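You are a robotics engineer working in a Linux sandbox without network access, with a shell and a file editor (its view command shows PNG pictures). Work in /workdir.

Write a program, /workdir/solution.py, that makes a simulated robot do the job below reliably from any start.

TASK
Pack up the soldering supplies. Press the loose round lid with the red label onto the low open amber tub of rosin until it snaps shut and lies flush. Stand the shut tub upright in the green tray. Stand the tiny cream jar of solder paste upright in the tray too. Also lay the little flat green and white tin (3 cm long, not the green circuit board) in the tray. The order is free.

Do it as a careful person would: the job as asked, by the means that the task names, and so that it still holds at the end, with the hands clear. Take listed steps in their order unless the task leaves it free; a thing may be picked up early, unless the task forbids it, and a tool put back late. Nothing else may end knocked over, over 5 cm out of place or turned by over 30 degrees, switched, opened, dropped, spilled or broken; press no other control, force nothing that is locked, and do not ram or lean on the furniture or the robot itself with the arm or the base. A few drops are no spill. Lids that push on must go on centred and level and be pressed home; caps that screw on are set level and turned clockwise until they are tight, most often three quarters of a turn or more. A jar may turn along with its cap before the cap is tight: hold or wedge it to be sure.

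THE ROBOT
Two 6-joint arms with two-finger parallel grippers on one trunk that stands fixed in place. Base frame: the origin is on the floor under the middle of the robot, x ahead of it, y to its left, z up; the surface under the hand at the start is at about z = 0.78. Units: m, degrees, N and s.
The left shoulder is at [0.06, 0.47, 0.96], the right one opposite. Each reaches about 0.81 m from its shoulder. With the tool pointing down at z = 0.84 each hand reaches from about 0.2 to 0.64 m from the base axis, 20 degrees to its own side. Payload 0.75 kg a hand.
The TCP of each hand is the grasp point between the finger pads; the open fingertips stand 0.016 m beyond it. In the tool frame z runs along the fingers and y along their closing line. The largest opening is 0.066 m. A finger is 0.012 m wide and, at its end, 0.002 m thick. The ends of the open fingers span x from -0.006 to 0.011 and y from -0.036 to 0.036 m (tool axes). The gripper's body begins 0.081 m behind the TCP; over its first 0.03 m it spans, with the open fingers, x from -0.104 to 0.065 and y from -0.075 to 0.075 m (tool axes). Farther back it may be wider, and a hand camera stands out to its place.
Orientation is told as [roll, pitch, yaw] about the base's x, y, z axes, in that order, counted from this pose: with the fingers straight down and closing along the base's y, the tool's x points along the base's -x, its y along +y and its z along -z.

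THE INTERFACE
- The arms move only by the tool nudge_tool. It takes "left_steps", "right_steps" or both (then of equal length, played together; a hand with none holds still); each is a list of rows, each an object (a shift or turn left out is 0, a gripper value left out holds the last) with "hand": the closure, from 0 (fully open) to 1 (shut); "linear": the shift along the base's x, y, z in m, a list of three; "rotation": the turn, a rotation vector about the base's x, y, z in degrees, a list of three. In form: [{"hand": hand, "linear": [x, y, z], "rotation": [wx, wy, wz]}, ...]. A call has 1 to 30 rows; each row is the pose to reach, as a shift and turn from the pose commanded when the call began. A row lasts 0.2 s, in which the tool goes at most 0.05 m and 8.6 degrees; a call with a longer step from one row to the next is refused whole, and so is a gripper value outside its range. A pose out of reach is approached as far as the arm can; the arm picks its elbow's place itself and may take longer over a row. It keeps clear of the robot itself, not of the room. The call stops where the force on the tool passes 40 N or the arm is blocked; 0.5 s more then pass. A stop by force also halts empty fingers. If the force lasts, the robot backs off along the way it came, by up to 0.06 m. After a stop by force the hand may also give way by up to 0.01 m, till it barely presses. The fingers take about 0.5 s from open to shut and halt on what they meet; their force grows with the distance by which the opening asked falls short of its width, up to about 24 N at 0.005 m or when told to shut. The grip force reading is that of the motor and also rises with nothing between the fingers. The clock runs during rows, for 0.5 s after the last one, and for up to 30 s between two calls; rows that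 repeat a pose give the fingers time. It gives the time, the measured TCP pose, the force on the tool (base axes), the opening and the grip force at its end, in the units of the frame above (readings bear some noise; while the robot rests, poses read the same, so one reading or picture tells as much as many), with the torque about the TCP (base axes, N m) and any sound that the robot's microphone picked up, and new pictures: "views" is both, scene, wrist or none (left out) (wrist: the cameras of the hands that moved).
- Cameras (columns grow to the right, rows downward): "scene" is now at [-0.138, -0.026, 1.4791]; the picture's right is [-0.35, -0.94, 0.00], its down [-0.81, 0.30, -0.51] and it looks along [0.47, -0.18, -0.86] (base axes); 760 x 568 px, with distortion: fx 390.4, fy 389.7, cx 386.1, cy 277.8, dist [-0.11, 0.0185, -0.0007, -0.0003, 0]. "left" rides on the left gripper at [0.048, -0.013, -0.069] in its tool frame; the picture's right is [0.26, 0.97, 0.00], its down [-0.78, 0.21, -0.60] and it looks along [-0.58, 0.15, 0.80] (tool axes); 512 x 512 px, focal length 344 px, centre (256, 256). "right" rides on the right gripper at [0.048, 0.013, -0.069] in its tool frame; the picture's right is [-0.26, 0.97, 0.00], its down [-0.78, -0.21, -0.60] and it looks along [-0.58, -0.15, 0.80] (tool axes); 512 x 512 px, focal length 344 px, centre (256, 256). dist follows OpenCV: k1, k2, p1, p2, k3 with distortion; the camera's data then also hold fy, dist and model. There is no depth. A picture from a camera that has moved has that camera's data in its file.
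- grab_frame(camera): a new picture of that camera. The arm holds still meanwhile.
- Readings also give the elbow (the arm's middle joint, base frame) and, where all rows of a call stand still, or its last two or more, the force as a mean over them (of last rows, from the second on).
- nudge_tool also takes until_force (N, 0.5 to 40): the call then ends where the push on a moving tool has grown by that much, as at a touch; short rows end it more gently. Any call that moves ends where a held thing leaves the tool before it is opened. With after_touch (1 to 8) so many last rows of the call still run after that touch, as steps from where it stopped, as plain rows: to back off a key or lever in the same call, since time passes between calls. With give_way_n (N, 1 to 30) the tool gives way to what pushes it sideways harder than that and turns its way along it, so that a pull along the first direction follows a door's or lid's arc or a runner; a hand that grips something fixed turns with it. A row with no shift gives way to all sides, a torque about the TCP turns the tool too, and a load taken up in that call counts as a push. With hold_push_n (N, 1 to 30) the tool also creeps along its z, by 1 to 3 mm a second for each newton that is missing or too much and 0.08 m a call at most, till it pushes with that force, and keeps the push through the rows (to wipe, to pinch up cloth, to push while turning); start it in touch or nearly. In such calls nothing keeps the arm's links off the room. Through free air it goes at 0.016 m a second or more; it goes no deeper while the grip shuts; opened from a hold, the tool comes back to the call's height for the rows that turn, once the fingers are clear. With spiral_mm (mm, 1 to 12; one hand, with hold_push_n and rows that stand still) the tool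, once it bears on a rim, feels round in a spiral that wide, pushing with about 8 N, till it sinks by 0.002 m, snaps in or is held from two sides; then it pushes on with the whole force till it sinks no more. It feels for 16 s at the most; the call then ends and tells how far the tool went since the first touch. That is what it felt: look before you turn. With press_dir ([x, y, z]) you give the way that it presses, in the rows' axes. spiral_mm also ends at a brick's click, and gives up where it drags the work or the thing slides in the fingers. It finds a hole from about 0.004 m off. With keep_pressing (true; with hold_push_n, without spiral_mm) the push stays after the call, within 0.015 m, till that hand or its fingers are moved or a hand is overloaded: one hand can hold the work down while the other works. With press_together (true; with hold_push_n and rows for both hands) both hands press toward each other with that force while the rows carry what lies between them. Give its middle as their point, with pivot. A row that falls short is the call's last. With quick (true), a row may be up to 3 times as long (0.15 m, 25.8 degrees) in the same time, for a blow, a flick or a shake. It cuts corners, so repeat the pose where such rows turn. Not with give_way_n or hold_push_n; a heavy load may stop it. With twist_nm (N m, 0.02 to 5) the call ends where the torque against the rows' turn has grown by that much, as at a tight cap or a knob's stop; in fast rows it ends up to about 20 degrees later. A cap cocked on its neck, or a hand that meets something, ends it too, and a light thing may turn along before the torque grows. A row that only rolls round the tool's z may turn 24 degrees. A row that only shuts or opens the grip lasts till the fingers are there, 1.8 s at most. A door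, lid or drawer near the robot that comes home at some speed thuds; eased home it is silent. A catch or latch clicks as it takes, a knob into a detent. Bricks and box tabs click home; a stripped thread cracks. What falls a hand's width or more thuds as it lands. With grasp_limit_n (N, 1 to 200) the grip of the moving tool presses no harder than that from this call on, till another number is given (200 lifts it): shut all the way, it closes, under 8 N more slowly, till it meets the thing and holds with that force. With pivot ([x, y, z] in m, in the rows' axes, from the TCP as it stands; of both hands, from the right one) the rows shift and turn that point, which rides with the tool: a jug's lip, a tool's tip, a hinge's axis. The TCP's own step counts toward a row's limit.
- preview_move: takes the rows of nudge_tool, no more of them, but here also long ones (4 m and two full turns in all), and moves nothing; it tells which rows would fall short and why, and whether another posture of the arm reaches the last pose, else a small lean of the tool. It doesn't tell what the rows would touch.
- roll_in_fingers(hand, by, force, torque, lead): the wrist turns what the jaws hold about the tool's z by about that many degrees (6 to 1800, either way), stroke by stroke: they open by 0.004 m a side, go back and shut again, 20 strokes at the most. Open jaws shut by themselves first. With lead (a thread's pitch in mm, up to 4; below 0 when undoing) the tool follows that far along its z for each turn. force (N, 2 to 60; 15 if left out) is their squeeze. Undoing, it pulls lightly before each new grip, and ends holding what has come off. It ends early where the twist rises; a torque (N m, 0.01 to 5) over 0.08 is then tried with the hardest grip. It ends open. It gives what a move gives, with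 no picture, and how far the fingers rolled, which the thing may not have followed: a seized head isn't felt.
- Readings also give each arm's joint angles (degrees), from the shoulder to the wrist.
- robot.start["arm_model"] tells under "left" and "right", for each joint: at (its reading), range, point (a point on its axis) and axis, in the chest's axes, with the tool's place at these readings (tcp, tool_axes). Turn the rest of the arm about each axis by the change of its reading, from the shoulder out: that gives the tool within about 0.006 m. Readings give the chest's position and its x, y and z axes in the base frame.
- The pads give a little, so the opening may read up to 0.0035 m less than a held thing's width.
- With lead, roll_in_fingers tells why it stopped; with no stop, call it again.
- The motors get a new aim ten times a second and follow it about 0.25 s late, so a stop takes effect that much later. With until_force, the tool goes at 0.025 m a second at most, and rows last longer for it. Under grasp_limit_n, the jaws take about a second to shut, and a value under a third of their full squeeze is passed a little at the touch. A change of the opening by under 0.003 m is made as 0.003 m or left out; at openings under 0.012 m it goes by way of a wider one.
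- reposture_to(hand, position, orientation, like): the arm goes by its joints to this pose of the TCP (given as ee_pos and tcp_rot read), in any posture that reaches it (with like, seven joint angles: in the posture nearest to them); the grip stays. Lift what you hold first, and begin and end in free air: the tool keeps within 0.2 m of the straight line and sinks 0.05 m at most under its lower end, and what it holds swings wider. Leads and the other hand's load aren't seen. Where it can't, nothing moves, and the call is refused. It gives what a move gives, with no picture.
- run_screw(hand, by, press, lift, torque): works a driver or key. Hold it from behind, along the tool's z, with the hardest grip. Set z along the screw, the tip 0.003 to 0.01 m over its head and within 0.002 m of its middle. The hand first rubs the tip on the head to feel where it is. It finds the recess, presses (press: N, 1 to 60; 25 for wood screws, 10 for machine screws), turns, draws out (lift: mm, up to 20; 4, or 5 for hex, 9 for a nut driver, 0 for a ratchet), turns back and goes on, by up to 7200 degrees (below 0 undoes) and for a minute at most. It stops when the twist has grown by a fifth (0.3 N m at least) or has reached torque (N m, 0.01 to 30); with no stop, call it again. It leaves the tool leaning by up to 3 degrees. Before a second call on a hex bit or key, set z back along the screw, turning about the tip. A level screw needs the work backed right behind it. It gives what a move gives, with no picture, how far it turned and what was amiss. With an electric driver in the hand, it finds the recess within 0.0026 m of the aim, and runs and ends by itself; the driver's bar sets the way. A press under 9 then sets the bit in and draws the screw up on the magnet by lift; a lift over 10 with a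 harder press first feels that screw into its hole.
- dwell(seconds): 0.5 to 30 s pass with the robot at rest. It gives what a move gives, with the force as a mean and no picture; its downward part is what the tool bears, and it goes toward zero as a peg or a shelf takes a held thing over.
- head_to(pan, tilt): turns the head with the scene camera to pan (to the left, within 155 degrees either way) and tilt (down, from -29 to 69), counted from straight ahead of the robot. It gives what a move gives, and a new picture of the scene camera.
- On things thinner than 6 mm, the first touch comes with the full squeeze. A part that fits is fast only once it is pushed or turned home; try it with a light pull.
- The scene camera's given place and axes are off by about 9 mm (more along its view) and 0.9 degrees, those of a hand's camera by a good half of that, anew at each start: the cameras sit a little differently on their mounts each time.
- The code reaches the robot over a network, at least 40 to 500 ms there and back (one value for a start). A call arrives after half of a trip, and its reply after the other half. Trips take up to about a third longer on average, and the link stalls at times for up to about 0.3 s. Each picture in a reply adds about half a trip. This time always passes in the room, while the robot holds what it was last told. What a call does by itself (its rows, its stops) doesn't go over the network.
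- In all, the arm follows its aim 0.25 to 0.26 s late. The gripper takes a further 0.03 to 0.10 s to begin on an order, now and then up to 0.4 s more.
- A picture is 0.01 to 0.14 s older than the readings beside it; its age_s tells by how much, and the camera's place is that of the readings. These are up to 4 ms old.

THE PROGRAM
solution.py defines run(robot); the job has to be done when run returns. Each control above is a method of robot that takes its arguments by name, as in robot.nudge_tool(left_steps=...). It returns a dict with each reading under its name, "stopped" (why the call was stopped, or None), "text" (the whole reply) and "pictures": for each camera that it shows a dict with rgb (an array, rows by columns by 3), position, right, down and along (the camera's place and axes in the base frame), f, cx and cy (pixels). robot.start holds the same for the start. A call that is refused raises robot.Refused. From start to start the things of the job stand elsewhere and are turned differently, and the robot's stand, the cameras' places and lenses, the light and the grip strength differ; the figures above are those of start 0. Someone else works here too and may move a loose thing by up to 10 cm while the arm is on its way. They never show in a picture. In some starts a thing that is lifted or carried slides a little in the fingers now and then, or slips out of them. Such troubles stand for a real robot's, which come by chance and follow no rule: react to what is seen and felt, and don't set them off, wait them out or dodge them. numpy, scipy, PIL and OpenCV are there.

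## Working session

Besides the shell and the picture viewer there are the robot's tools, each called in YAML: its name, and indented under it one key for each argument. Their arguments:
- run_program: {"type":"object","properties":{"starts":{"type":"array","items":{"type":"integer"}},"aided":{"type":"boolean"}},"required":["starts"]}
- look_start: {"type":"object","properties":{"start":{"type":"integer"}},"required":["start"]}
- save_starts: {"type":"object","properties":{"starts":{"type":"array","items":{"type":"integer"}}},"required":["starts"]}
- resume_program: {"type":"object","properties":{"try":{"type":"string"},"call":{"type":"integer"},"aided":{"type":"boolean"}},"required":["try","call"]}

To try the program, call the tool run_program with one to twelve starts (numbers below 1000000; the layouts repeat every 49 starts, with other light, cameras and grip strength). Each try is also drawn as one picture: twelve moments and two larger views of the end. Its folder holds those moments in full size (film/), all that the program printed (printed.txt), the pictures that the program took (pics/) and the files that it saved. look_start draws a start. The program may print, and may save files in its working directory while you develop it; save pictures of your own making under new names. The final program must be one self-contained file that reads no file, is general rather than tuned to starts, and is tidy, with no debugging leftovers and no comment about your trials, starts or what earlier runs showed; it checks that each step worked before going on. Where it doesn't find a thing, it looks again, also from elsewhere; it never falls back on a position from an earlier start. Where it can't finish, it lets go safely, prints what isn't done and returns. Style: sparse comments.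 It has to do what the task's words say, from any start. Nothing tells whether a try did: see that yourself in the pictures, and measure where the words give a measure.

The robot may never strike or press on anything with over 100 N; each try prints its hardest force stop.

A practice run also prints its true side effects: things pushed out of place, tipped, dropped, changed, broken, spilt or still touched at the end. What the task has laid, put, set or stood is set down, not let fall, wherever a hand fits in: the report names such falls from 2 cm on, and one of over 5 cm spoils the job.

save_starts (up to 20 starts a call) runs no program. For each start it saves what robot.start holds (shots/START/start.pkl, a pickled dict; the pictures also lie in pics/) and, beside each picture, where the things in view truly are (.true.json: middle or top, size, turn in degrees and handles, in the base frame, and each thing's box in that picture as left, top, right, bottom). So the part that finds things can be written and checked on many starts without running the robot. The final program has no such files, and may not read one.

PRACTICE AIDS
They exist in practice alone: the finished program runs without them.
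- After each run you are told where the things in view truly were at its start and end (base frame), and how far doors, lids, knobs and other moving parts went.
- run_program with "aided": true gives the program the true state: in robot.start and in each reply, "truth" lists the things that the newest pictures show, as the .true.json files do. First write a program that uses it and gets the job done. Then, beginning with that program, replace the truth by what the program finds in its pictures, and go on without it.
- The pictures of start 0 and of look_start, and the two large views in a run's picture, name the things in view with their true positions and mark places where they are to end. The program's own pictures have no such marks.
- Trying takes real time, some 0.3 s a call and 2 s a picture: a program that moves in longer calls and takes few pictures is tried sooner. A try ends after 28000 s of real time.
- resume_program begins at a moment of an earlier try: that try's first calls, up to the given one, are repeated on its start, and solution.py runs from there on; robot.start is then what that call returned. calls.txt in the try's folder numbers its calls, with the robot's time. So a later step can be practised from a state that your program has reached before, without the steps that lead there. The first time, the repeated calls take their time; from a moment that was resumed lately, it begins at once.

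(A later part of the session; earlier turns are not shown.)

View /workdir/runs/045_start351/film.png

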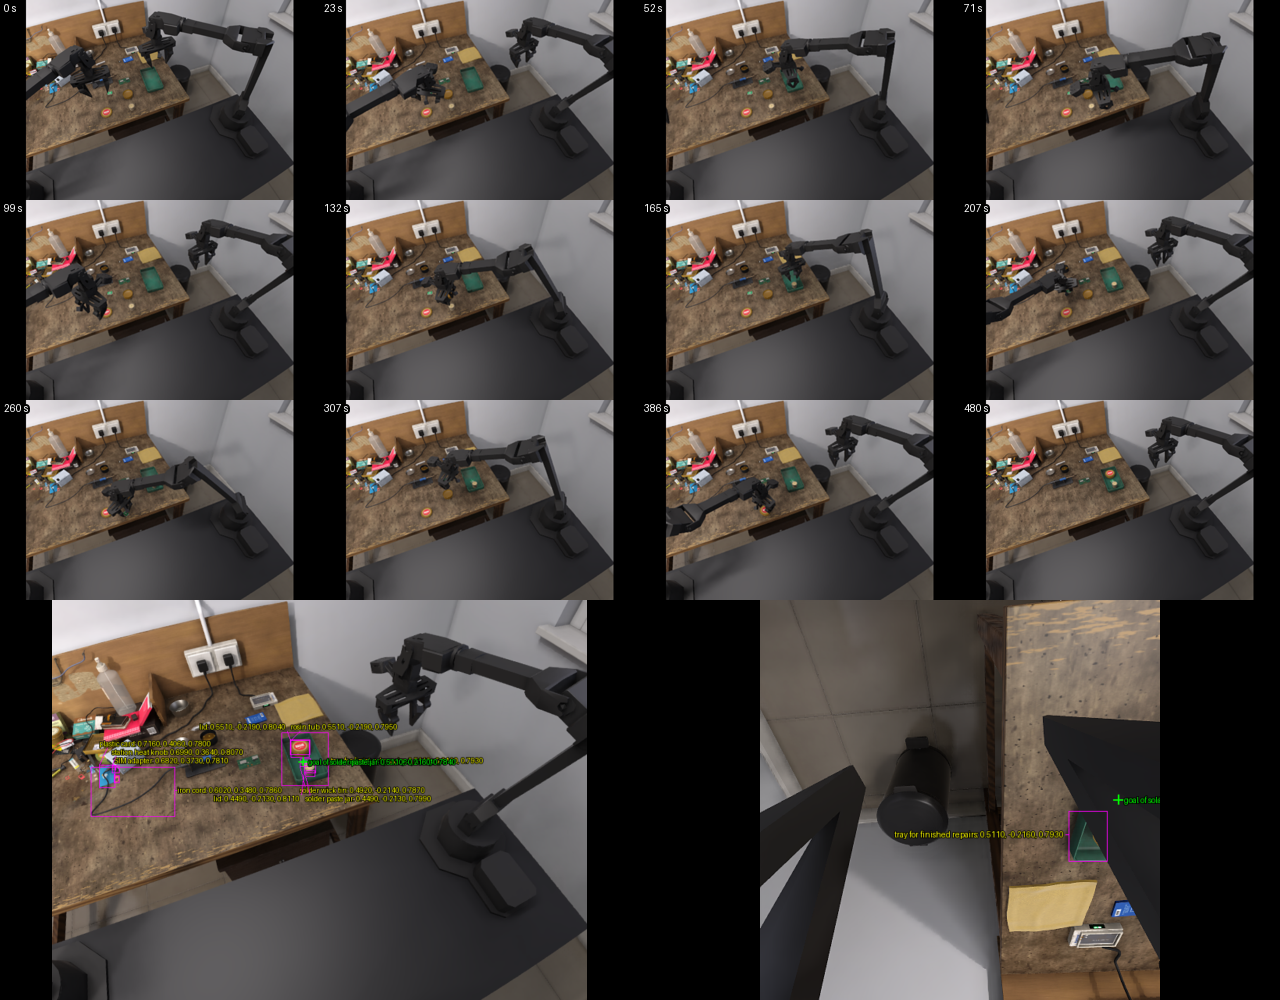

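run_program:
  starts: [363,364,365,366,367,368,369,370,371,372,373,374]

```text
start 363: the program ran to its end; ended at 453 s after 217 calls; force stops 0; side effects: none; picture: runs/046_start363/film.png
truly, at the start (base frame, m): rosin tub middle [0.492, 0.004, 0.791], turned -100.0 degrees; solder wick tin middle [0.41, -0.032, 0.783], turned -140.0 degrees; finished tray top [0.367, -0.255, 0.784], turned -156.0 degrees; solder paste jar middle [0.35, -0.09, 0.795], turned -90.0 degrees; tray for finished repairs middle [0.367, -0.255, 0.793], turned -156.0 degrees; lid middle [0.35, -0.09, 0.807], turned -90.0 degrees; USB cable middle [0.671, 0.832, 1.118]; USB cable plug middle [0.668, 0.828, 0.898], turned -92.0 degrees; USB cable middle [0.689, 0.838, 1.101]; USB cable middle [0.712, 0.834, 1.096]; speaker board middle [0.575, -0.1, 0.781], turned -90.0 degrees; USB cable plug middle [0.689, 0.83, 0.863], turned -100.0 degrees; USB cable plug middle [0.71, 0.818, 0.859], turned -90.0 degrees; lid middle [0.38, 0.05, 0.784], turned -90.0 degrees; USB cable middle [0.734, 0.875, 1.095]; flux syringe middle [0.678, 0.842, 0.789], turned -155.0 degrees
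truly, at the end (base frame, m): rosin tub middle [0.35, -0.216, 0.795], turned -138.0 degrees; solder wick tin middle [0.376, -0.27, 0.787], turned -80.0 degrees; finished tray top [0.367, -0.255, 0.784], turned -156.0 degrees; solder paste jar middle [0.392, -0.312, 0.799], turned -45.0 degrees; lid middle [0.392, -0.312, 0.811], turned -45.0 degrees; tray for finished repairs middle [0.367, -0.255, 0.793], turned -156.0 degrees; lid middle [0.35, -0.216, 0.804], turned -95.0 degrees; iron cord middle [0.602, 0.298, 0.786]; SIM adapter middle [0.682, 0.323, 0.781], turned 4.0 degrees; station heat knob middle [0.699, 0.314, 0.807], turned to -120.0 degrees (shut -120.0, open 120.0)
truly, parts that move: station heat knob turns from -120 (shut) to 120 (open) degrees: -120 at the start, -120 to -120 on the way, -120 at the end; top drawer slides from 0 (shut) to 273 (open) mm: 0 at the start, 0 to 0 on the way, 0 at the end
Trying again: the tub is not where it was.

start 364: the program ran to its end; ended at 361 s after 182 calls; force stops 0; side effects: none; picture: runs/046_start364/film.png
truly, at the start (base frame, m): rosin tub middle [0.277, 0.07, 0.791], turned -94.0 degrees; solder wick tin middle [0.477, -0.029, 0.783], turned 166.0 degrees; finished tray top [0.372, -0.145, 0.784], turned -90.0 degrees; solder paste jar middle [0.3, 0.01, 0.795], turned -90.0 degrees; lid middle [0.33, 0.15, 0.784], turned -90.0 degrees; lid middle [0.3, 0.01, 0.807], turned -90.0 degrees; tray for finished repairs middle [0.372, -0.145, 0.793], turned -90.0 degrees; soldering iron middle [0.565, 0.126, 0.811], turned 0.0 degrees; speaker board middle [0.525, 0.0, 0.781], turned -90.0 degrees; iron rest middle [0.565, 0.135, 0.8], turned -90.0 degrees; brass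 wool middle [0.675, 0.1, 0.794]; brass wool pot middle [0.675, 0.1, 0.795], turned -90.0 degrees; iron cord middle [0.552, 0.398, 0.786]; screw dish middle [0.695, 0.2, 0.787], turned -90.0 degrees
truly, at the end (base frame, m): rosin tub middle [0.417, -0.144, 0.795], turned -110.0 degrees; solder wick tin middle [0.355, -0.145, 0.787], turned 92.0 degrees; finished tray top [0.372, -0.145, 0.784], turned -90.0 degrees; solder paste jar middle [0.309, -0.143, 0.799], turned -150.0 degrees; iron cord middle [0.552, 0.398, 0.786]; lid middle [0.309, -0.143, 0.811], turned -150.0 degrees; lid middle [0.417, -0.144, 0.804], turned -118.0 degrees; tray for finished repairs middle [0.372, -0.145, 0.793], turned -90.0 degrees; station heat knob middle [0.649, 0.414, 0.807], turned to -120.0 degrees (shut -120.0, open 120.0); SIM adapter middle [0.632, 0.423, 0.781], turned 4.0 degrees; plastic card middle [0.666, 0.456, 0.78], turned -178.0 degrees; soldering iron middle [0.565, 0.126, 0.811], turned 0.0 degrees; soldering station middle [0.688, 0.394, 0.805], turned -148.0 degrees; sticker film middle [0.678, 0.503, 0.781], turned -166.0 degrees; iron rest middle [0.565, 0.135, 0.8], turned -90.0 degrees
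truly, parts that move: station heat knob turns from -120 (shut) to 120 (open) degrees: -120 at the start, -120 to -120 on the way, -120 at the end; top drawer slides from 0 (shut) to 273 (open) mm: 0 at the start, 0 to 0 on the way, 0 at the end

start 365: the program ran to its end; ended at 580 s after 253 calls; force stops 0; side effects: none; picture: runs/046_start365/film.png
truly, at the start (base frame, m): rosin tub middle [0.435, -0.03, 0.791], turned -87.0 degrees; solder wick tin middle [0.422, -0.145, 0.783], turned -89.0 degrees; finished tray top [0.462, -0.268, 0.784], turned 95.0 degrees; solder paste jar middle [0.3, -0.09, 0.795], turned -90.0 degrees; lid middle [0.33, 0.05, 0.784], turned -90.0 degrees; lid middle [0.3, -0.09, 0.807], turned -90.0 degrees; soldering iron middle [0.565, 0.026, 0.811], turned 0.0 degrees; tray for finished repairs middle [0.462, -0.268, 0.793], turned 95.0 degrees; iron rest middle [0.565, 0.035, 0.8], turned -90.0 degrees; speaker board middle [0.525, -0.1, 0.781], turned -90.0 degrees; brass wool middle [0.675, 0.0, 0.794]; brass wool pot middle [0.675, 0.0, 0.795], turned -90.0 degrees; yellow cloth middle [0.711, -0.334, 0.783], its own corners [[0.63, -0.262, 0.787], [0.64, -0.409, 0.783], [0.787, -0.404, 0.784], [0.774, -0.261, 0.783]], 100% lying open; iron cord middle [0.552, 0.298, 0.786]; screw dish middle [0.695, 0.1, 0.787], turned -90.0 degrees
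truly, at the end (base frame, m): rosin tub middle [0.501, -0.264, 0.795], turned -39.0 degrees; solder wick tin middle [0.443, -0.269, 0.787], turned -59.0 degrees; finished tray top [0.462, -0.268, 0.784], turned 95.0 degrees; solder paste jar middle [0.399, -0.274, 0.799], turned -134.0 degrees; lid middle [0.399, -0.274, 0.811], turned -134.0 degrees; tray for finished repairs middle [0.462, -0.268, 0.793], turned 95.0 degrees; lid middle [0.501, -0.264, 0.804], turned -112.0 degrees; iron cord middle [0.552, 0.298, 0.786]; station heat knob middle [0.649, 0.314, 0.807], turned to -120.0 degrees (shut -120.0, open 120.0); plastic card middle [0.666, 0.356, 0.78], turned -178.0 degrees; sticker film middle [0.678, 0.403, 0.781], turned -166.0 degrees; speaker board middle [0.525, -0.1, 0.781], turned -90.0 degrees; yellow cloth middle [0.711, -0.334, 0.783], its own corners [[0.63, -0.262, 0.787], [0.64, -0.409, 0.783], [0.787, -0.404, 0.784], [0.774, -0.261, 0.783]], 100% lying open; soldering station middle [0.688, 0.294, 0.805], turned -148.0 degrees
truly, parts that move: station heat knob turns from -120 (shut) to 120 (open) degrees: -120 at the start, -120 to -120 on the way, -120 at the end; station power switch turns from -10 (shut) to 10 (open) degrees: -10 at the start, -10 to -10 on the way, -10 at the end; top drawer slides from 0 (shut) to 273 (open) mm: 0 at the start, 0 to 0 on the way, 0 at the end
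Trying again: the tub is not where it was.
Trying again: the shut tub has left the fingers.

start 366: the program ran to its end; ended at 389 s after 188 calls; force stops 0; side effects: none; picture: runs/046_start366/film.png
truly, at the start (base frame, m): rosin tub middle [0.518, 0.1, 0.791], turned 159.0 degrees; solder wick tin middle [0.371, -0.045, 0.783], turned 60.0 degrees; finished tray top [0.434, -0.181, 0.784], turned 40.0 degrees; solder paste jar middle [0.35, 0.01, 0.795], turned -90.0 degrees; lid middle [0.38, 0.15, 0.784], turned -90.0 degrees; lid middle [0.35, 0.01, 0.807], turned -90.0 degrees; soldering iron middle [0.615, 0.126, 0.811], turned 0.0 degrees; iron rest middle [0.615, 0.135, 0.8], turned -90.0 degrees; speaker board middle [0.575, 0.0, 0.781], turned -90.0 degrees; tray for finished repairs middle [0.434, -0.181, 0.793], turned 40.0 degrees; brass wool middle [0.725, 0.1, 0.794]; brass wool pot middle [0.725, 0.1, 0.795], turned -90.0 degrees; iron cord middle [0.602, 0.398, 0.786]; screw dish middle [0.745, 0.2, 0.787], turned -90.0 degrees; station heat knob middle [0.699, 0.414, 0.807], turned to -120.0 degrees (shut -120.0, open 120.0)
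truly, at the end (base frame, m): rosin tub middle [0.465, -0.214, 0.795], turned 85.0 degrees; solder wick tin middle [0.42, -0.167, 0.787], turned 105.0 degrees; finished tray top [0.434, -0.181, 0.784], turned 40.0 degrees; solder paste jar middle [0.393, -0.13, 0.799], turned -44.0 degrees; lid middle [0.465, -0.214, 0.804], turned -164.0 degrees; tray for finished repairs middle [0.434, -0.181, 0.793], turned 40.0 degrees; lid middle [0.393, -0.13, 0.811], turned -44.0 degrees; iron cord middle [0.602, 0.398, 0.786]; station heat knob middle [0.699, 0.414, 0.807], turned to -120.0 degrees (shut -120.0, open 120.0); SIM adapter middle [0.682, 0.423, 0.781], turned 4.0 degrees
truly, parts that move: station heat knob turns from -120 (shut) to 120 (open) degrees: -120 at the start, -120 to -120 on the way, -120 at the end; top drawer slides from 0 (shut) to 273 (open) mm: 0 at the start, 0 to 0 on the way, 0 at the end

start 367: the program ran to its end; ended at 328 s after 163 calls; force stops 0; side effects: none; picture: runs/046_start367/film.png
truly, at the start (base frame, m): rosin tub middle [0.317, 0.016, 0.791], turned 23.0 degrees; solder wick tin middle [0.408, 0.016, 0.783], turned -127.0 degrees; finished tray top [0.347, -0.183, 0.784], turned 37.0 degrees; solder paste jar middle [0.25, -0.04, 0.795], turned -90.0 degrees; tray for finished repairs middle [0.347, -0.183, 0.793], turned 37.0 degrees; lid middle [0.28, 0.1, 0.784], turned -90.0 degrees; lid middle [0.25, -0.04, 0.807], turned -90.0 degrees; soldering iron middle [0.515, 0.076, 0.811], turned 0.0 degrees; iron rest middle [0.515, 0.085, 0.8], turned -90.0 degrees; speaker board middle [0.475, -0.05, 0.781], turned -90.0 degrees; brass wool middle [0.625, 0.05, 0.794]; brass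 wool pot middle [0.625, 0.05, 0.795], turned -90.0 degrees; yellow cloth middle [0.661, -0.284, 0.783], its own corners [[0.58, -0.212, 0.787], [0.59, -0.359, 0.783], [0.737, -0.354, 0.784], [0.724, -0.211, 0.783]], 100% lying open; iron cord middle [0.502, 0.348, 0.786]; screw dish middle [0.645, 0.15, 0.787], turned -90.0 degrees; spare battery middle [0.672, -0.125, 0.782], turned 94.0 degrees
truly, at the end (base frame, m): rosin tub middle [0.322, -0.145, 0.795], turned 38.0 degrees; solder wick tin middle [0.355, -0.19, 0.787], turned 157.0 degrees; finished tray top [0.347, -0.183, 0.784], turned 37.0 degrees; solder paste jar middle [0.379, -0.224, 0.799], turned -120.0 degrees; lid middle [0.379, -0.224, 0.811], turned -120.0 degrees; iron cord middle [0.502, 0.348, 0.786]; tray for finished repairs middle [0.347, -0.183, 0.793], turned 37.0 degrees; lid middle [0.322, -0.145, 0.804], turned -76.0 degrees; station heat knob middle [0.599, 0.364, 0.807], turned to -120.0 degrees (shut -120.0, open 120.0); plastic card middle [0.616, 0.406, 0.78], turned -178.0 degrees; sticker film middle [0.628, 0.454, 0.781], turned -166.0 degrees; soldering station middle [0.638, 0.344, 0.805], turned -148.0 degrees; connector strip middle [0.67, 0.461, 0.781], turned -165.0 degrees; yellow cloth middle [0.661, -0.284, 0.783], its own corners [[0.58, -0.212, 0.787], [0.59, -0.359, 0.783], [0.737, -0.354, 0.784], [0.724, -0.211, 0.783]], 100% lying open; lid middle [0.701, 0.394, 0.805], turned -90.0 degrees; soldering iron middle [0.515, 0.076, 0.811], turned 0.0 degrees
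truly, parts that move: station heat knob turns from -120 (shut) to 120 (open) degrees: -120 at the start, -120 to -120 on the way, -120 at the end; station power switch turns from -10 (shut) to 10 (open) degrees: -10 at the start, -10 to -10 on the way, -10 at the end

start 368: the program ran to its end; ended at 435 s after 237 calls; force stops 0; side effects: none; picture: runs/046_start368/film.png
truly, at the start (base frame, m): rosin tub middle [0.501, 0.118, 0.791], turned -25.0 degrees; solder wick tin middle [0.422, 0.065, 0.783], turned 119.0 degrees; finished tray top [0.376, -0.128, 0.784], turned 58.0 degrees; solder paste jar middle [0.35, 0.01, 0.795], turned -90.0 degrees; tray for finished repairs middle [0.376, -0.128, 0.793], turned 58.0 degrees; lid middle [0.38, 0.15, 0.784], turned -90.0 degrees; lid middle [0.35, 0.01, 0.807], turned -90.0 degrees; speaker board middle [0.575, 0.0, 0.781], turned -90.0 degrees; soldering iron middle [0.615, 0.126, 0.811], turned 0.0 degrees; iron rest middle [0.615, 0.135, 0.8], turned -90.0 degrees; yellow cloth middle [0.761, -0.234, 0.783], its own corners [[0.68, -0.162, 0.787], [0.69, -0.309, 0.783], [0.837, -0.304, 0.784], [0.824, -0.161, 0.783]], 100% lying open; iron cord middle [0.602, 0.398, 0.786]
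truly, at the end (base frame, m): rosin tub middle [0.411, -0.148, 0.795], turned -55.0 degrees; solder wick tin middle [0.363, -0.119, 0.787], turned 60.0 degrees; finished tray top [0.376, -0.128, 0.784], turned 58.0 degrees; solder paste jar middle [0.336, -0.097, 0.799], turned -88.0 degrees; lid middle [0.411, -0.148, 0.804], turned -117.0 degrees; iron cord middle [0.602, 0.398, 0.786]; tray for finished repairs middle [0.376, -0.128, 0.793], turned 58.0 degrees; lid middle [0.336, -0.097, 0.811], turned -88.0 degrees; station heat knob middle [0.699, 0.414, 0.807], turned to -120.0 degrees (shut -120.0, open 120.0); SIM adapter middle [0.682, 0.423, 0.781], turned 4.0 degrees; soldering iron middle [0.615, 0.126, 0.811], turned 0.0 degrees; plastic card middle [0.716, 0.456, 0.78], turned -178.0 degrees
truly, parts that move: station heat knob turns from -120 (shut) to 120 (open) degrees: -120 at the start, -120 to -120 on the way, -120 at the end; station power switch turns from -10 (shut) to 10 (open) degrees: -10 at the start, -10 to -10 on the way, -10 at the end; top drawer slides from 0 (shut) to 273 (open) mm: 0 at the start, 0 to 0 on the way, 0 at the end

start 369: the program ran to its end; ended at 375 s after 184 calls; force stops 0; side effects: none; picture: runs/046_start369/film.png
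truly, at the start (base frame, m): rosin tub middle [0.394, 0.109, 0.791], turned 150.0 degrees; solder wick tin middle [0.368, -0.012, 0.783], turned -176.0 degrees; finished tray top [0.358, -0.123, 0.784], turned -99.0 degrees; solder paste jar middle [0.25, 0.01, 0.795], turned -90.0 degrees; lid middle [0.25, 0.01, 0.807], turned -90.0 degrees; lid middle [0.28, 0.15, 0.784], turned -90.0 degrees; tray for finished repairs middle [0.358, -0.123, 0.793], turned -99.0 degrees; soldering iron middle [0.515, 0.126, 0.811], turned 0.0 degrees; speaker board middle [0.475, 0.0, 0.781], turned -90.0 degrees; iron rest middle [0.515, 0.135, 0.8], turned -90.0 degrees
truly, at the end (base frame, m): rosin tub middle [0.403, -0.131, 0.795], turned 106.0 degrees; solder wick tin middle [0.34, -0.122, 0.787], turned 80.0 degrees; finished tray top [0.358, -0.123, 0.784], turned -99.0 degrees; solder paste jar middle [0.301, -0.112, 0.799], turned -150.0 degrees; iron cord middle [0.502, 0.398, 0.786]; station heat knob middle [0.599, 0.414, 0.807], turned to -120.0 degrees (shut -120.0, open 120.0); SIM adapter middle [0.582, 0.423, 0.781], turned 4.0 degrees; lid middle [0.403, -0.131, 0.804], turned -130.0 degrees; lid middle [0.301, -0.112, 0.811], turned -150.0 degrees; tray for finished repairs middle [0.358, -0.123, 0.793], turned -99.0 degrees; plastic card middle [0.616, 0.456, 0.78], turned -178.0 degrees; soldering station middle [0.638, 0.394, 0.805], turned -148.0 degrees; sticker film middle [0.628, 0.504, 0.781], turned -166.0 degrees; soldering iron middle [0.515, 0.126, 0.811], turned 0.0 degrees; iron rest middle [0.515, 0.135, 0.8], turned -90.0 degrees; connector strip middle [0.67, 0.511, 0.781], turned -165.0 degrees
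truly, parts that move: station heat knob turns from -120 (shut) to 120 (open) degrees: -120 at the start, -120 to -120 on the way, -120 at the end

start 370: the program ran to its end; ended at 531 s after 247 calls; force stops 0; side effects: none; picture: runs/046_start370/film.png
truly, at the start (base frame, m): rosin tub middle [0.382, -0.019, 0.791], turned 154.0 degrees; solder wick tin middle [0.412, 0.066, 0.783], turned -138.0 degrees; finished tray top [0.405, -0.207, 0.784], turned -171.0 degrees; solder paste jar middle [0.3, -0.04, 0.795], turned -90.0 degrees; lid middle [0.33, 0.1, 0.784], turned -90.0 degrees; lid middle [0.3, -0.04, 0.807], turned -90.0 degrees; soldering iron middle [0.565, 0.076, 0.811], turned 0.0 degrees; tray for finished repairs middle [0.405, -0.207, 0.793], turned -171.0 degrees; iron rest middle [0.565, 0.085, 0.8], turned -90.0 degrees; speaker board middle [0.525, -0.05, 0.781], turned -90.0 degrees; brass wool middle [0.675, 0.05, 0.794]; brass wool pot middle [0.675, 0.05, 0.795], turned -90.0 degrees; iron cord middle [0.552, 0.348, 0.786]; screw dish middle [0.695, 0.15, 0.787], turned -90.0 degrees
truly, at the end (base frame, m): rosin tub middle [0.397, -0.165, 0.795], turned 157.0 degrees; solder wick tin middle [0.408, -0.225, 0.787], turned 176.0 degrees; finished tray top [0.405, -0.207, 0.784], turned -170.0 degrees; solder paste jar middle [0.415, -0.264, 0.799], turned -70.0 degrees; lid middle [0.415, -0.264, 0.811], turned -70.0 degrees; tray for finished repairs middle [0.405, -0.207, 0.793], turned -170.0 degrees; iron cord middle [0.552, 0.348, 0.786]; lid middle [0.397, -0.165, 0.804], turned -113.0 degrees; station heat knob middle [0.649, 0.364, 0.807], turned to -120.0 degrees (shut -120.0,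 open 120.0); SIM adapter middle [0.632, 0.373, 0.781], turned 4.0 degrees; plastic card middle [0.666, 0.406, 0.78], turned -178.0 degrees; sticker film middle [0.678, 0.453, 0.781], turned -166.0 degrees; soldering station middle [0.688, 0.344, 0.805], turned -148.0 degrees; SIM adapter middle [0.696, 0.496, 0.78], turned -147.0 degrees; soldering iron middle [0.565, 0.076, 0.811], turned 0.0 degrees
truly, parts that move: station heat knob turns from -120 (shut) to 120 (open) degrees: -120 at the start, -120 to -120 on the way, -120 at the end; station power switch turns from -10 (shut) to 10 (open) degrees: -10 at the start, -10 to -10 on the way, -10 at the end
Trying again: the tin is not where it was.

start 371: the program ran to its end; ended at 494 s after 229 calls; force stops 0; side effects: none; picture: runs/046_start371/film.png
truly, at the start (base frame, m): rosin tub middle [0.457, 0.106, 0.791], turned -86.0 degrees; solder wick tin middle [0.405, 0.041, 0.783], turned 47.0 degrees; finished tray top [0.416, -0.142, 0.784], turned 162.0 degrees; solder paste jar middle [0.3, 0.01, 0.795], turned -90.0 degrees; lid middle [0.33, 0.15, 0.784], turned -90.0 degrees; lid middle [0.3, 0.01, 0.807], turned -90.0 degrees; soldering iron middle [0.565, 0.126, 0.811], turned 0.0 degrees; iron rest middle [0.565, 0.135, 0.8], turned -90.0 degrees; speaker board middle [0.525, 0.0, 0.781], turned -90.0 degrees; tray for finished repairs middle [0.416, -0.142, 0.793], turned 162.0 degrees; brass wool middle [0.675, 0.1, 0.794]; brass wool pot middle [0.675, 0.1, 0.795], turned -90.0 degrees; iron cord middle [0.552, 0.398, 0.786]; screw dish middle [0.695, 0.2, 0.787], turned -90.0 degrees
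truly, at the end (base frame, m): rosin tub middle [0.43, -0.103, 0.795], turned -147.0 degrees; solder wick tin middle [0.412, -0.159, 0.787], turned 62.0 degrees; finished tray top [0.416, -0.142, 0.784], turned 162.0 degrees; solder paste jar middle [0.401, -0.2, 0.799], turned -105.0 degrees; lid middle [0.401, -0.2, 0.811], turned -105.0 degrees; iron cord middle [0.552, 0.398, 0.786]; tray for finished repairs middle [0.416, -0.142, 0.793], turned 162.0 degrees; station heat knob middle [0.649, 0.414, 0.807], turned to -120.0 degrees (shut -120.0, open 120.0); SIM adapter middle [0.632, 0.423, 0.781], turned 4.0 degrees; lid middle [0.43, -0.103, 0.804], turned -148.0 degrees; plastic card middle [0.665, 0.457, 0.78], turned -178.0 degrees; soldering iron middle [0.565, 0.126, 0.811], turned 0.0 degrees; soldering station middle [0.688, 0.394, 0.805], turned -148.0 degrees; sticker film middle [0.678, 0.504, 0.781], turned -166.0 degrees; iron rest middle [0.565, 0.135, 0.8], turned -90.0 degrees
truly, parts that move: station heat knob turns from -120 (shut) to 120 (open) degrees: -120 at the start, -120 to -120 on the way, -120 at the end
Trying again: the tin is not where it was.

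start 372: the program ran to its end; ended at 432 s after 184 calls; force stops 0; side effects: none; picture: runs/046_start372/film.png
truly, at the start (base frame, m): rosin tub middle [0.524, 0.09, 0.791], turned -126.0 degrees; solder wick tin middle [0.493, -0.18, 0.783], turned 180.0 degrees; finished tray top [0.378, -0.174, 0.784], turned -2.0 degrees; solder paste jar middle [0.35, -0.04, 0.795], turned -90.0 degrees; lid middle [0.38, 0.1, 0.784], turned -90.0 degrees; tray for finished repairs middle [0.378, -0.174, 0.793], turned -2.0 degrees; lid middle [0.35, -0.04, 0.807], turned -90.0 degrees; soldering iron middle [0.615, 0.076, 0.811], turned 0.0 degrees; iron rest middle [0.615, 0.085, 0.8], turned -90.0 degrees; speaker board middle [0.575, -0.05, 0.781], turned -90.0 degrees; iron cord middle [0.602, 0.348, 0.786]
truly, at the end (base frame, m): rosin tub middle [0.38, -0.131, 0.795], turned -155.0 degrees; solder wick tin middle [0.376, -0.194, 0.787], turned -105.0 degrees; finished tray top [0.378, -0.174, 0.784], turned -2.0 degrees; solder paste jar middle [0.376, -0.237, 0.799], turned -74.0 degrees; lid middle [0.376, -0.237, 0.811], turned -74.0 degrees; tray for finished repairs middle [0.378, -0.174, 0.793], turned -2.0 degrees; lid middle [0.38, -0.131, 0.804], turned -115.0 degrees; iron cord middle [0.602, 0.348, 0.786]; station heat knob middle [0.699, 0.364, 0.807], turned to -120.0 degrees (shut -120.0, open 120.0); SIM adapter middle [0.682, 0.373, 0.781], turned 4.0 degrees; plastic card middle [0.716, 0.406, 0.78], turned -178.0 degrees
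truly, parts that move: station heat knob turns from -120 (shut) to 120 (open) degrees: -120 at the start, -120 to -120 on the way, -120 at the end; station power switch turns from -10 (shut) to 10 (open) degrees: -10 at the start, -10 to -10 on the way, -10 at the end; top drawer slides from 0 (shut) to 273 (open) mm: 0 at the start, 0 to 0 on the way, 0 at the end

start 373: the program ran to its end; ended at 433 s after 219 calls; force stops 0; side effects: none; picture: runs/046_start373/film.png
truly, at the start (base frame, m): rosin tub middle [0.447, 0.019, 0.791], turned -139.0 degrees; solder wick tin middle [0.416, -0.077, 0.783], turned -98.0 degrees; finished tray top [0.473, -0.236, 0.784], turned 97.0 degrees; solder paste jar middle [0.3, -0.04, 0.795], turned -90.0 degrees; lid middle [0.3, -0.04, 0.807], turned -90.0 degrees; lid middle [0.33, 0.1, 0.784], turned -90.0 degrees; speaker board middle [0.525, -0.05, 0.781], turned -90.0 degrees; soldering iron middle [0.565, 0.076, 0.811], turned 0.0 degrees; iron rest middle [0.565, 0.085, 0.8], turned -90.0 degrees; tray for finished repairs middle [0.473, -0.236, 0.793], turned 97.0 degrees; brass wool middle [0.675, 0.05, 0.794]; brass wool pot middle [0.675, 0.05, 0.795], turned -90.0 degrees; screw dish middle [0.695, 0.15, 0.787], turned -90.0 degrees; iron cord middle [0.552, 0.348, 0.786]; new speaker middle [0.725, -0.065, 0.782], turned -90.0 degrees; spare battery middle [0.722, -0.125, 0.782], turned 94.0 degrees
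truly, at the end (base frame, m): rosin tub middle [0.514, -0.23, 0.795], turned -152.0 degrees; solder wick tin middle [0.456, -0.237, 0.787], turned -57.0 degrees; finished tray top [0.473, -0.236, 0.784], turned 97.0 degrees; solder paste jar middle [0.411, -0.244, 0.799], turned -134.0 degrees; lid middle [0.411, -0.244, 0.811], turned -134.0 degrees; iron cord middle [0.552, 0.348, 0.786]; tray for finished repairs middle [0.473, -0.236, 0.793], turned 97.0 degrees; lid middle [0.514, -0.23, 0.804], turned -98.0 degrees; station heat knob middle [0.649, 0.364, 0.807], turned to -120.0 degrees (shut -120.0, open 120.0); plastic card middle [0.665, 0.407, 0.78], turned -178.0 degrees; sticker film middle [0.678, 0.454, 0.781], turned -166.0 degrees; soldering station middle [0.688, 0.344, 0.805], turned -148.0 degrees; soldering iron middle [0.565, 0.076, 0.811], turned 0.0 degrees
truly, parts that move: station heat knob turns from -120 (shut) to 120 (open) degrees: -120 at the start, -120 to -120 on the way, -120 at the end
Trying again: the tin is not where it was.

start 374: the program ran to its end; ended at 376 s after 182 calls; force stops 0; side effects: none; picture: runs/046_start374/film.png
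truly, at the start (base frame, m): rosin tub middle [0.437, 0.074, 0.791], turned 165.0 degrees; solder wick tin middle [0.298, 0.083, 0.783], turned -89.0 degrees; finished tray top [0.337, -0.134, 0.784], turned -148.0 degrees; solder paste jar middle [0.25, 0.01, 0.795], turned -90.0 degrees; tray for finished repairs middle [0.337, -0.134, 0.793], turned -148.0 degrees; lid middle [0.28, 0.15, 0.784], turned -90.0 degrees; soldering iron middle [0.515, 0.126, 0.811], turned 0.0 degrees; iron rest middle [0.515, 0.135, 0.8], turned -90.0 degrees; lid middle [0.25, 0.01, 0.807], turned -90.0 degrees; speaker board middle [0.475, 0.0, 0.781], turned -90.0 degrees; iron cord middle [0.502, 0.398, 0.786]; brass wool middle [0.625, 0.1, 0.794]; brass wool pot middle [0.625, 0.1, 0.795], turned -90.0 degrees; screw dish middle [0.645, 0.2, 0.787], turned -90.0 degrees; yellow cloth middle [0.661, -0.234, 0.783], its own corners [[0.58, -0.162, 0.787], [0.59, -0.309, 0.783], [0.737, -0.304, 0.784], [0.724, -0.161, 0.783]], 100% lying open; station heat knob middle [0.599, 0.414, 0.807], turned to -120.0 degrees (shut -120.0, open 120.0)
truly, at the end (base frame, m): rosin tub middle [0.314, -0.097, 0.795], turned 48.0 degrees; solder wick tin middle [0.336, -0.141, 0.787], turned -149.0 degrees; finished tray top [0.337, -0.134, 0.784], turned -148.0 degrees; solder paste jar middle [0.37, -0.185, 0.799], turned -45.0 degrees; iron cord middle [0.502, 0.398, 0.786]; lid middle [0.37, -0.185, 0.811], turned -45.0 degrees; station heat knob middle [0.599, 0.414, 0.807], turned to -120.0 degrees (shut -120.0, open 120.0); SIM adapter middle [0.582, 0.423, 0.781], turned 4.0 degrees; tray for finished repairs middle [0.337, -0.134, 0.793], turned -148.0 degrees; plastic card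 middle [0.616, 0.456, 0.78], turned -178.0 degrees; lid middle [0.314, -0.097, 0.804], turned 156.0 degrees; soldering station middle [0.638, 0.394, 0.805], turned -148.0 degrees; soldering iron middle [0.515, 0.126, 0.811], turned 0.0 degrees; sticker film middle [0.628, 0.504, 0.781], turned -166.0 degrees; iron rest middle [0.515, 0.135, 0.8], turned -90.0 degrees; SIM adapter middle [0.646, 0.546, 0.78], turned -147.0 degrees
truly, parts that move: station heat knob turns from -120 (shut) to 120 (open) degrees: -120 at the start, -120 to -120 on the way, -120 at the end
```

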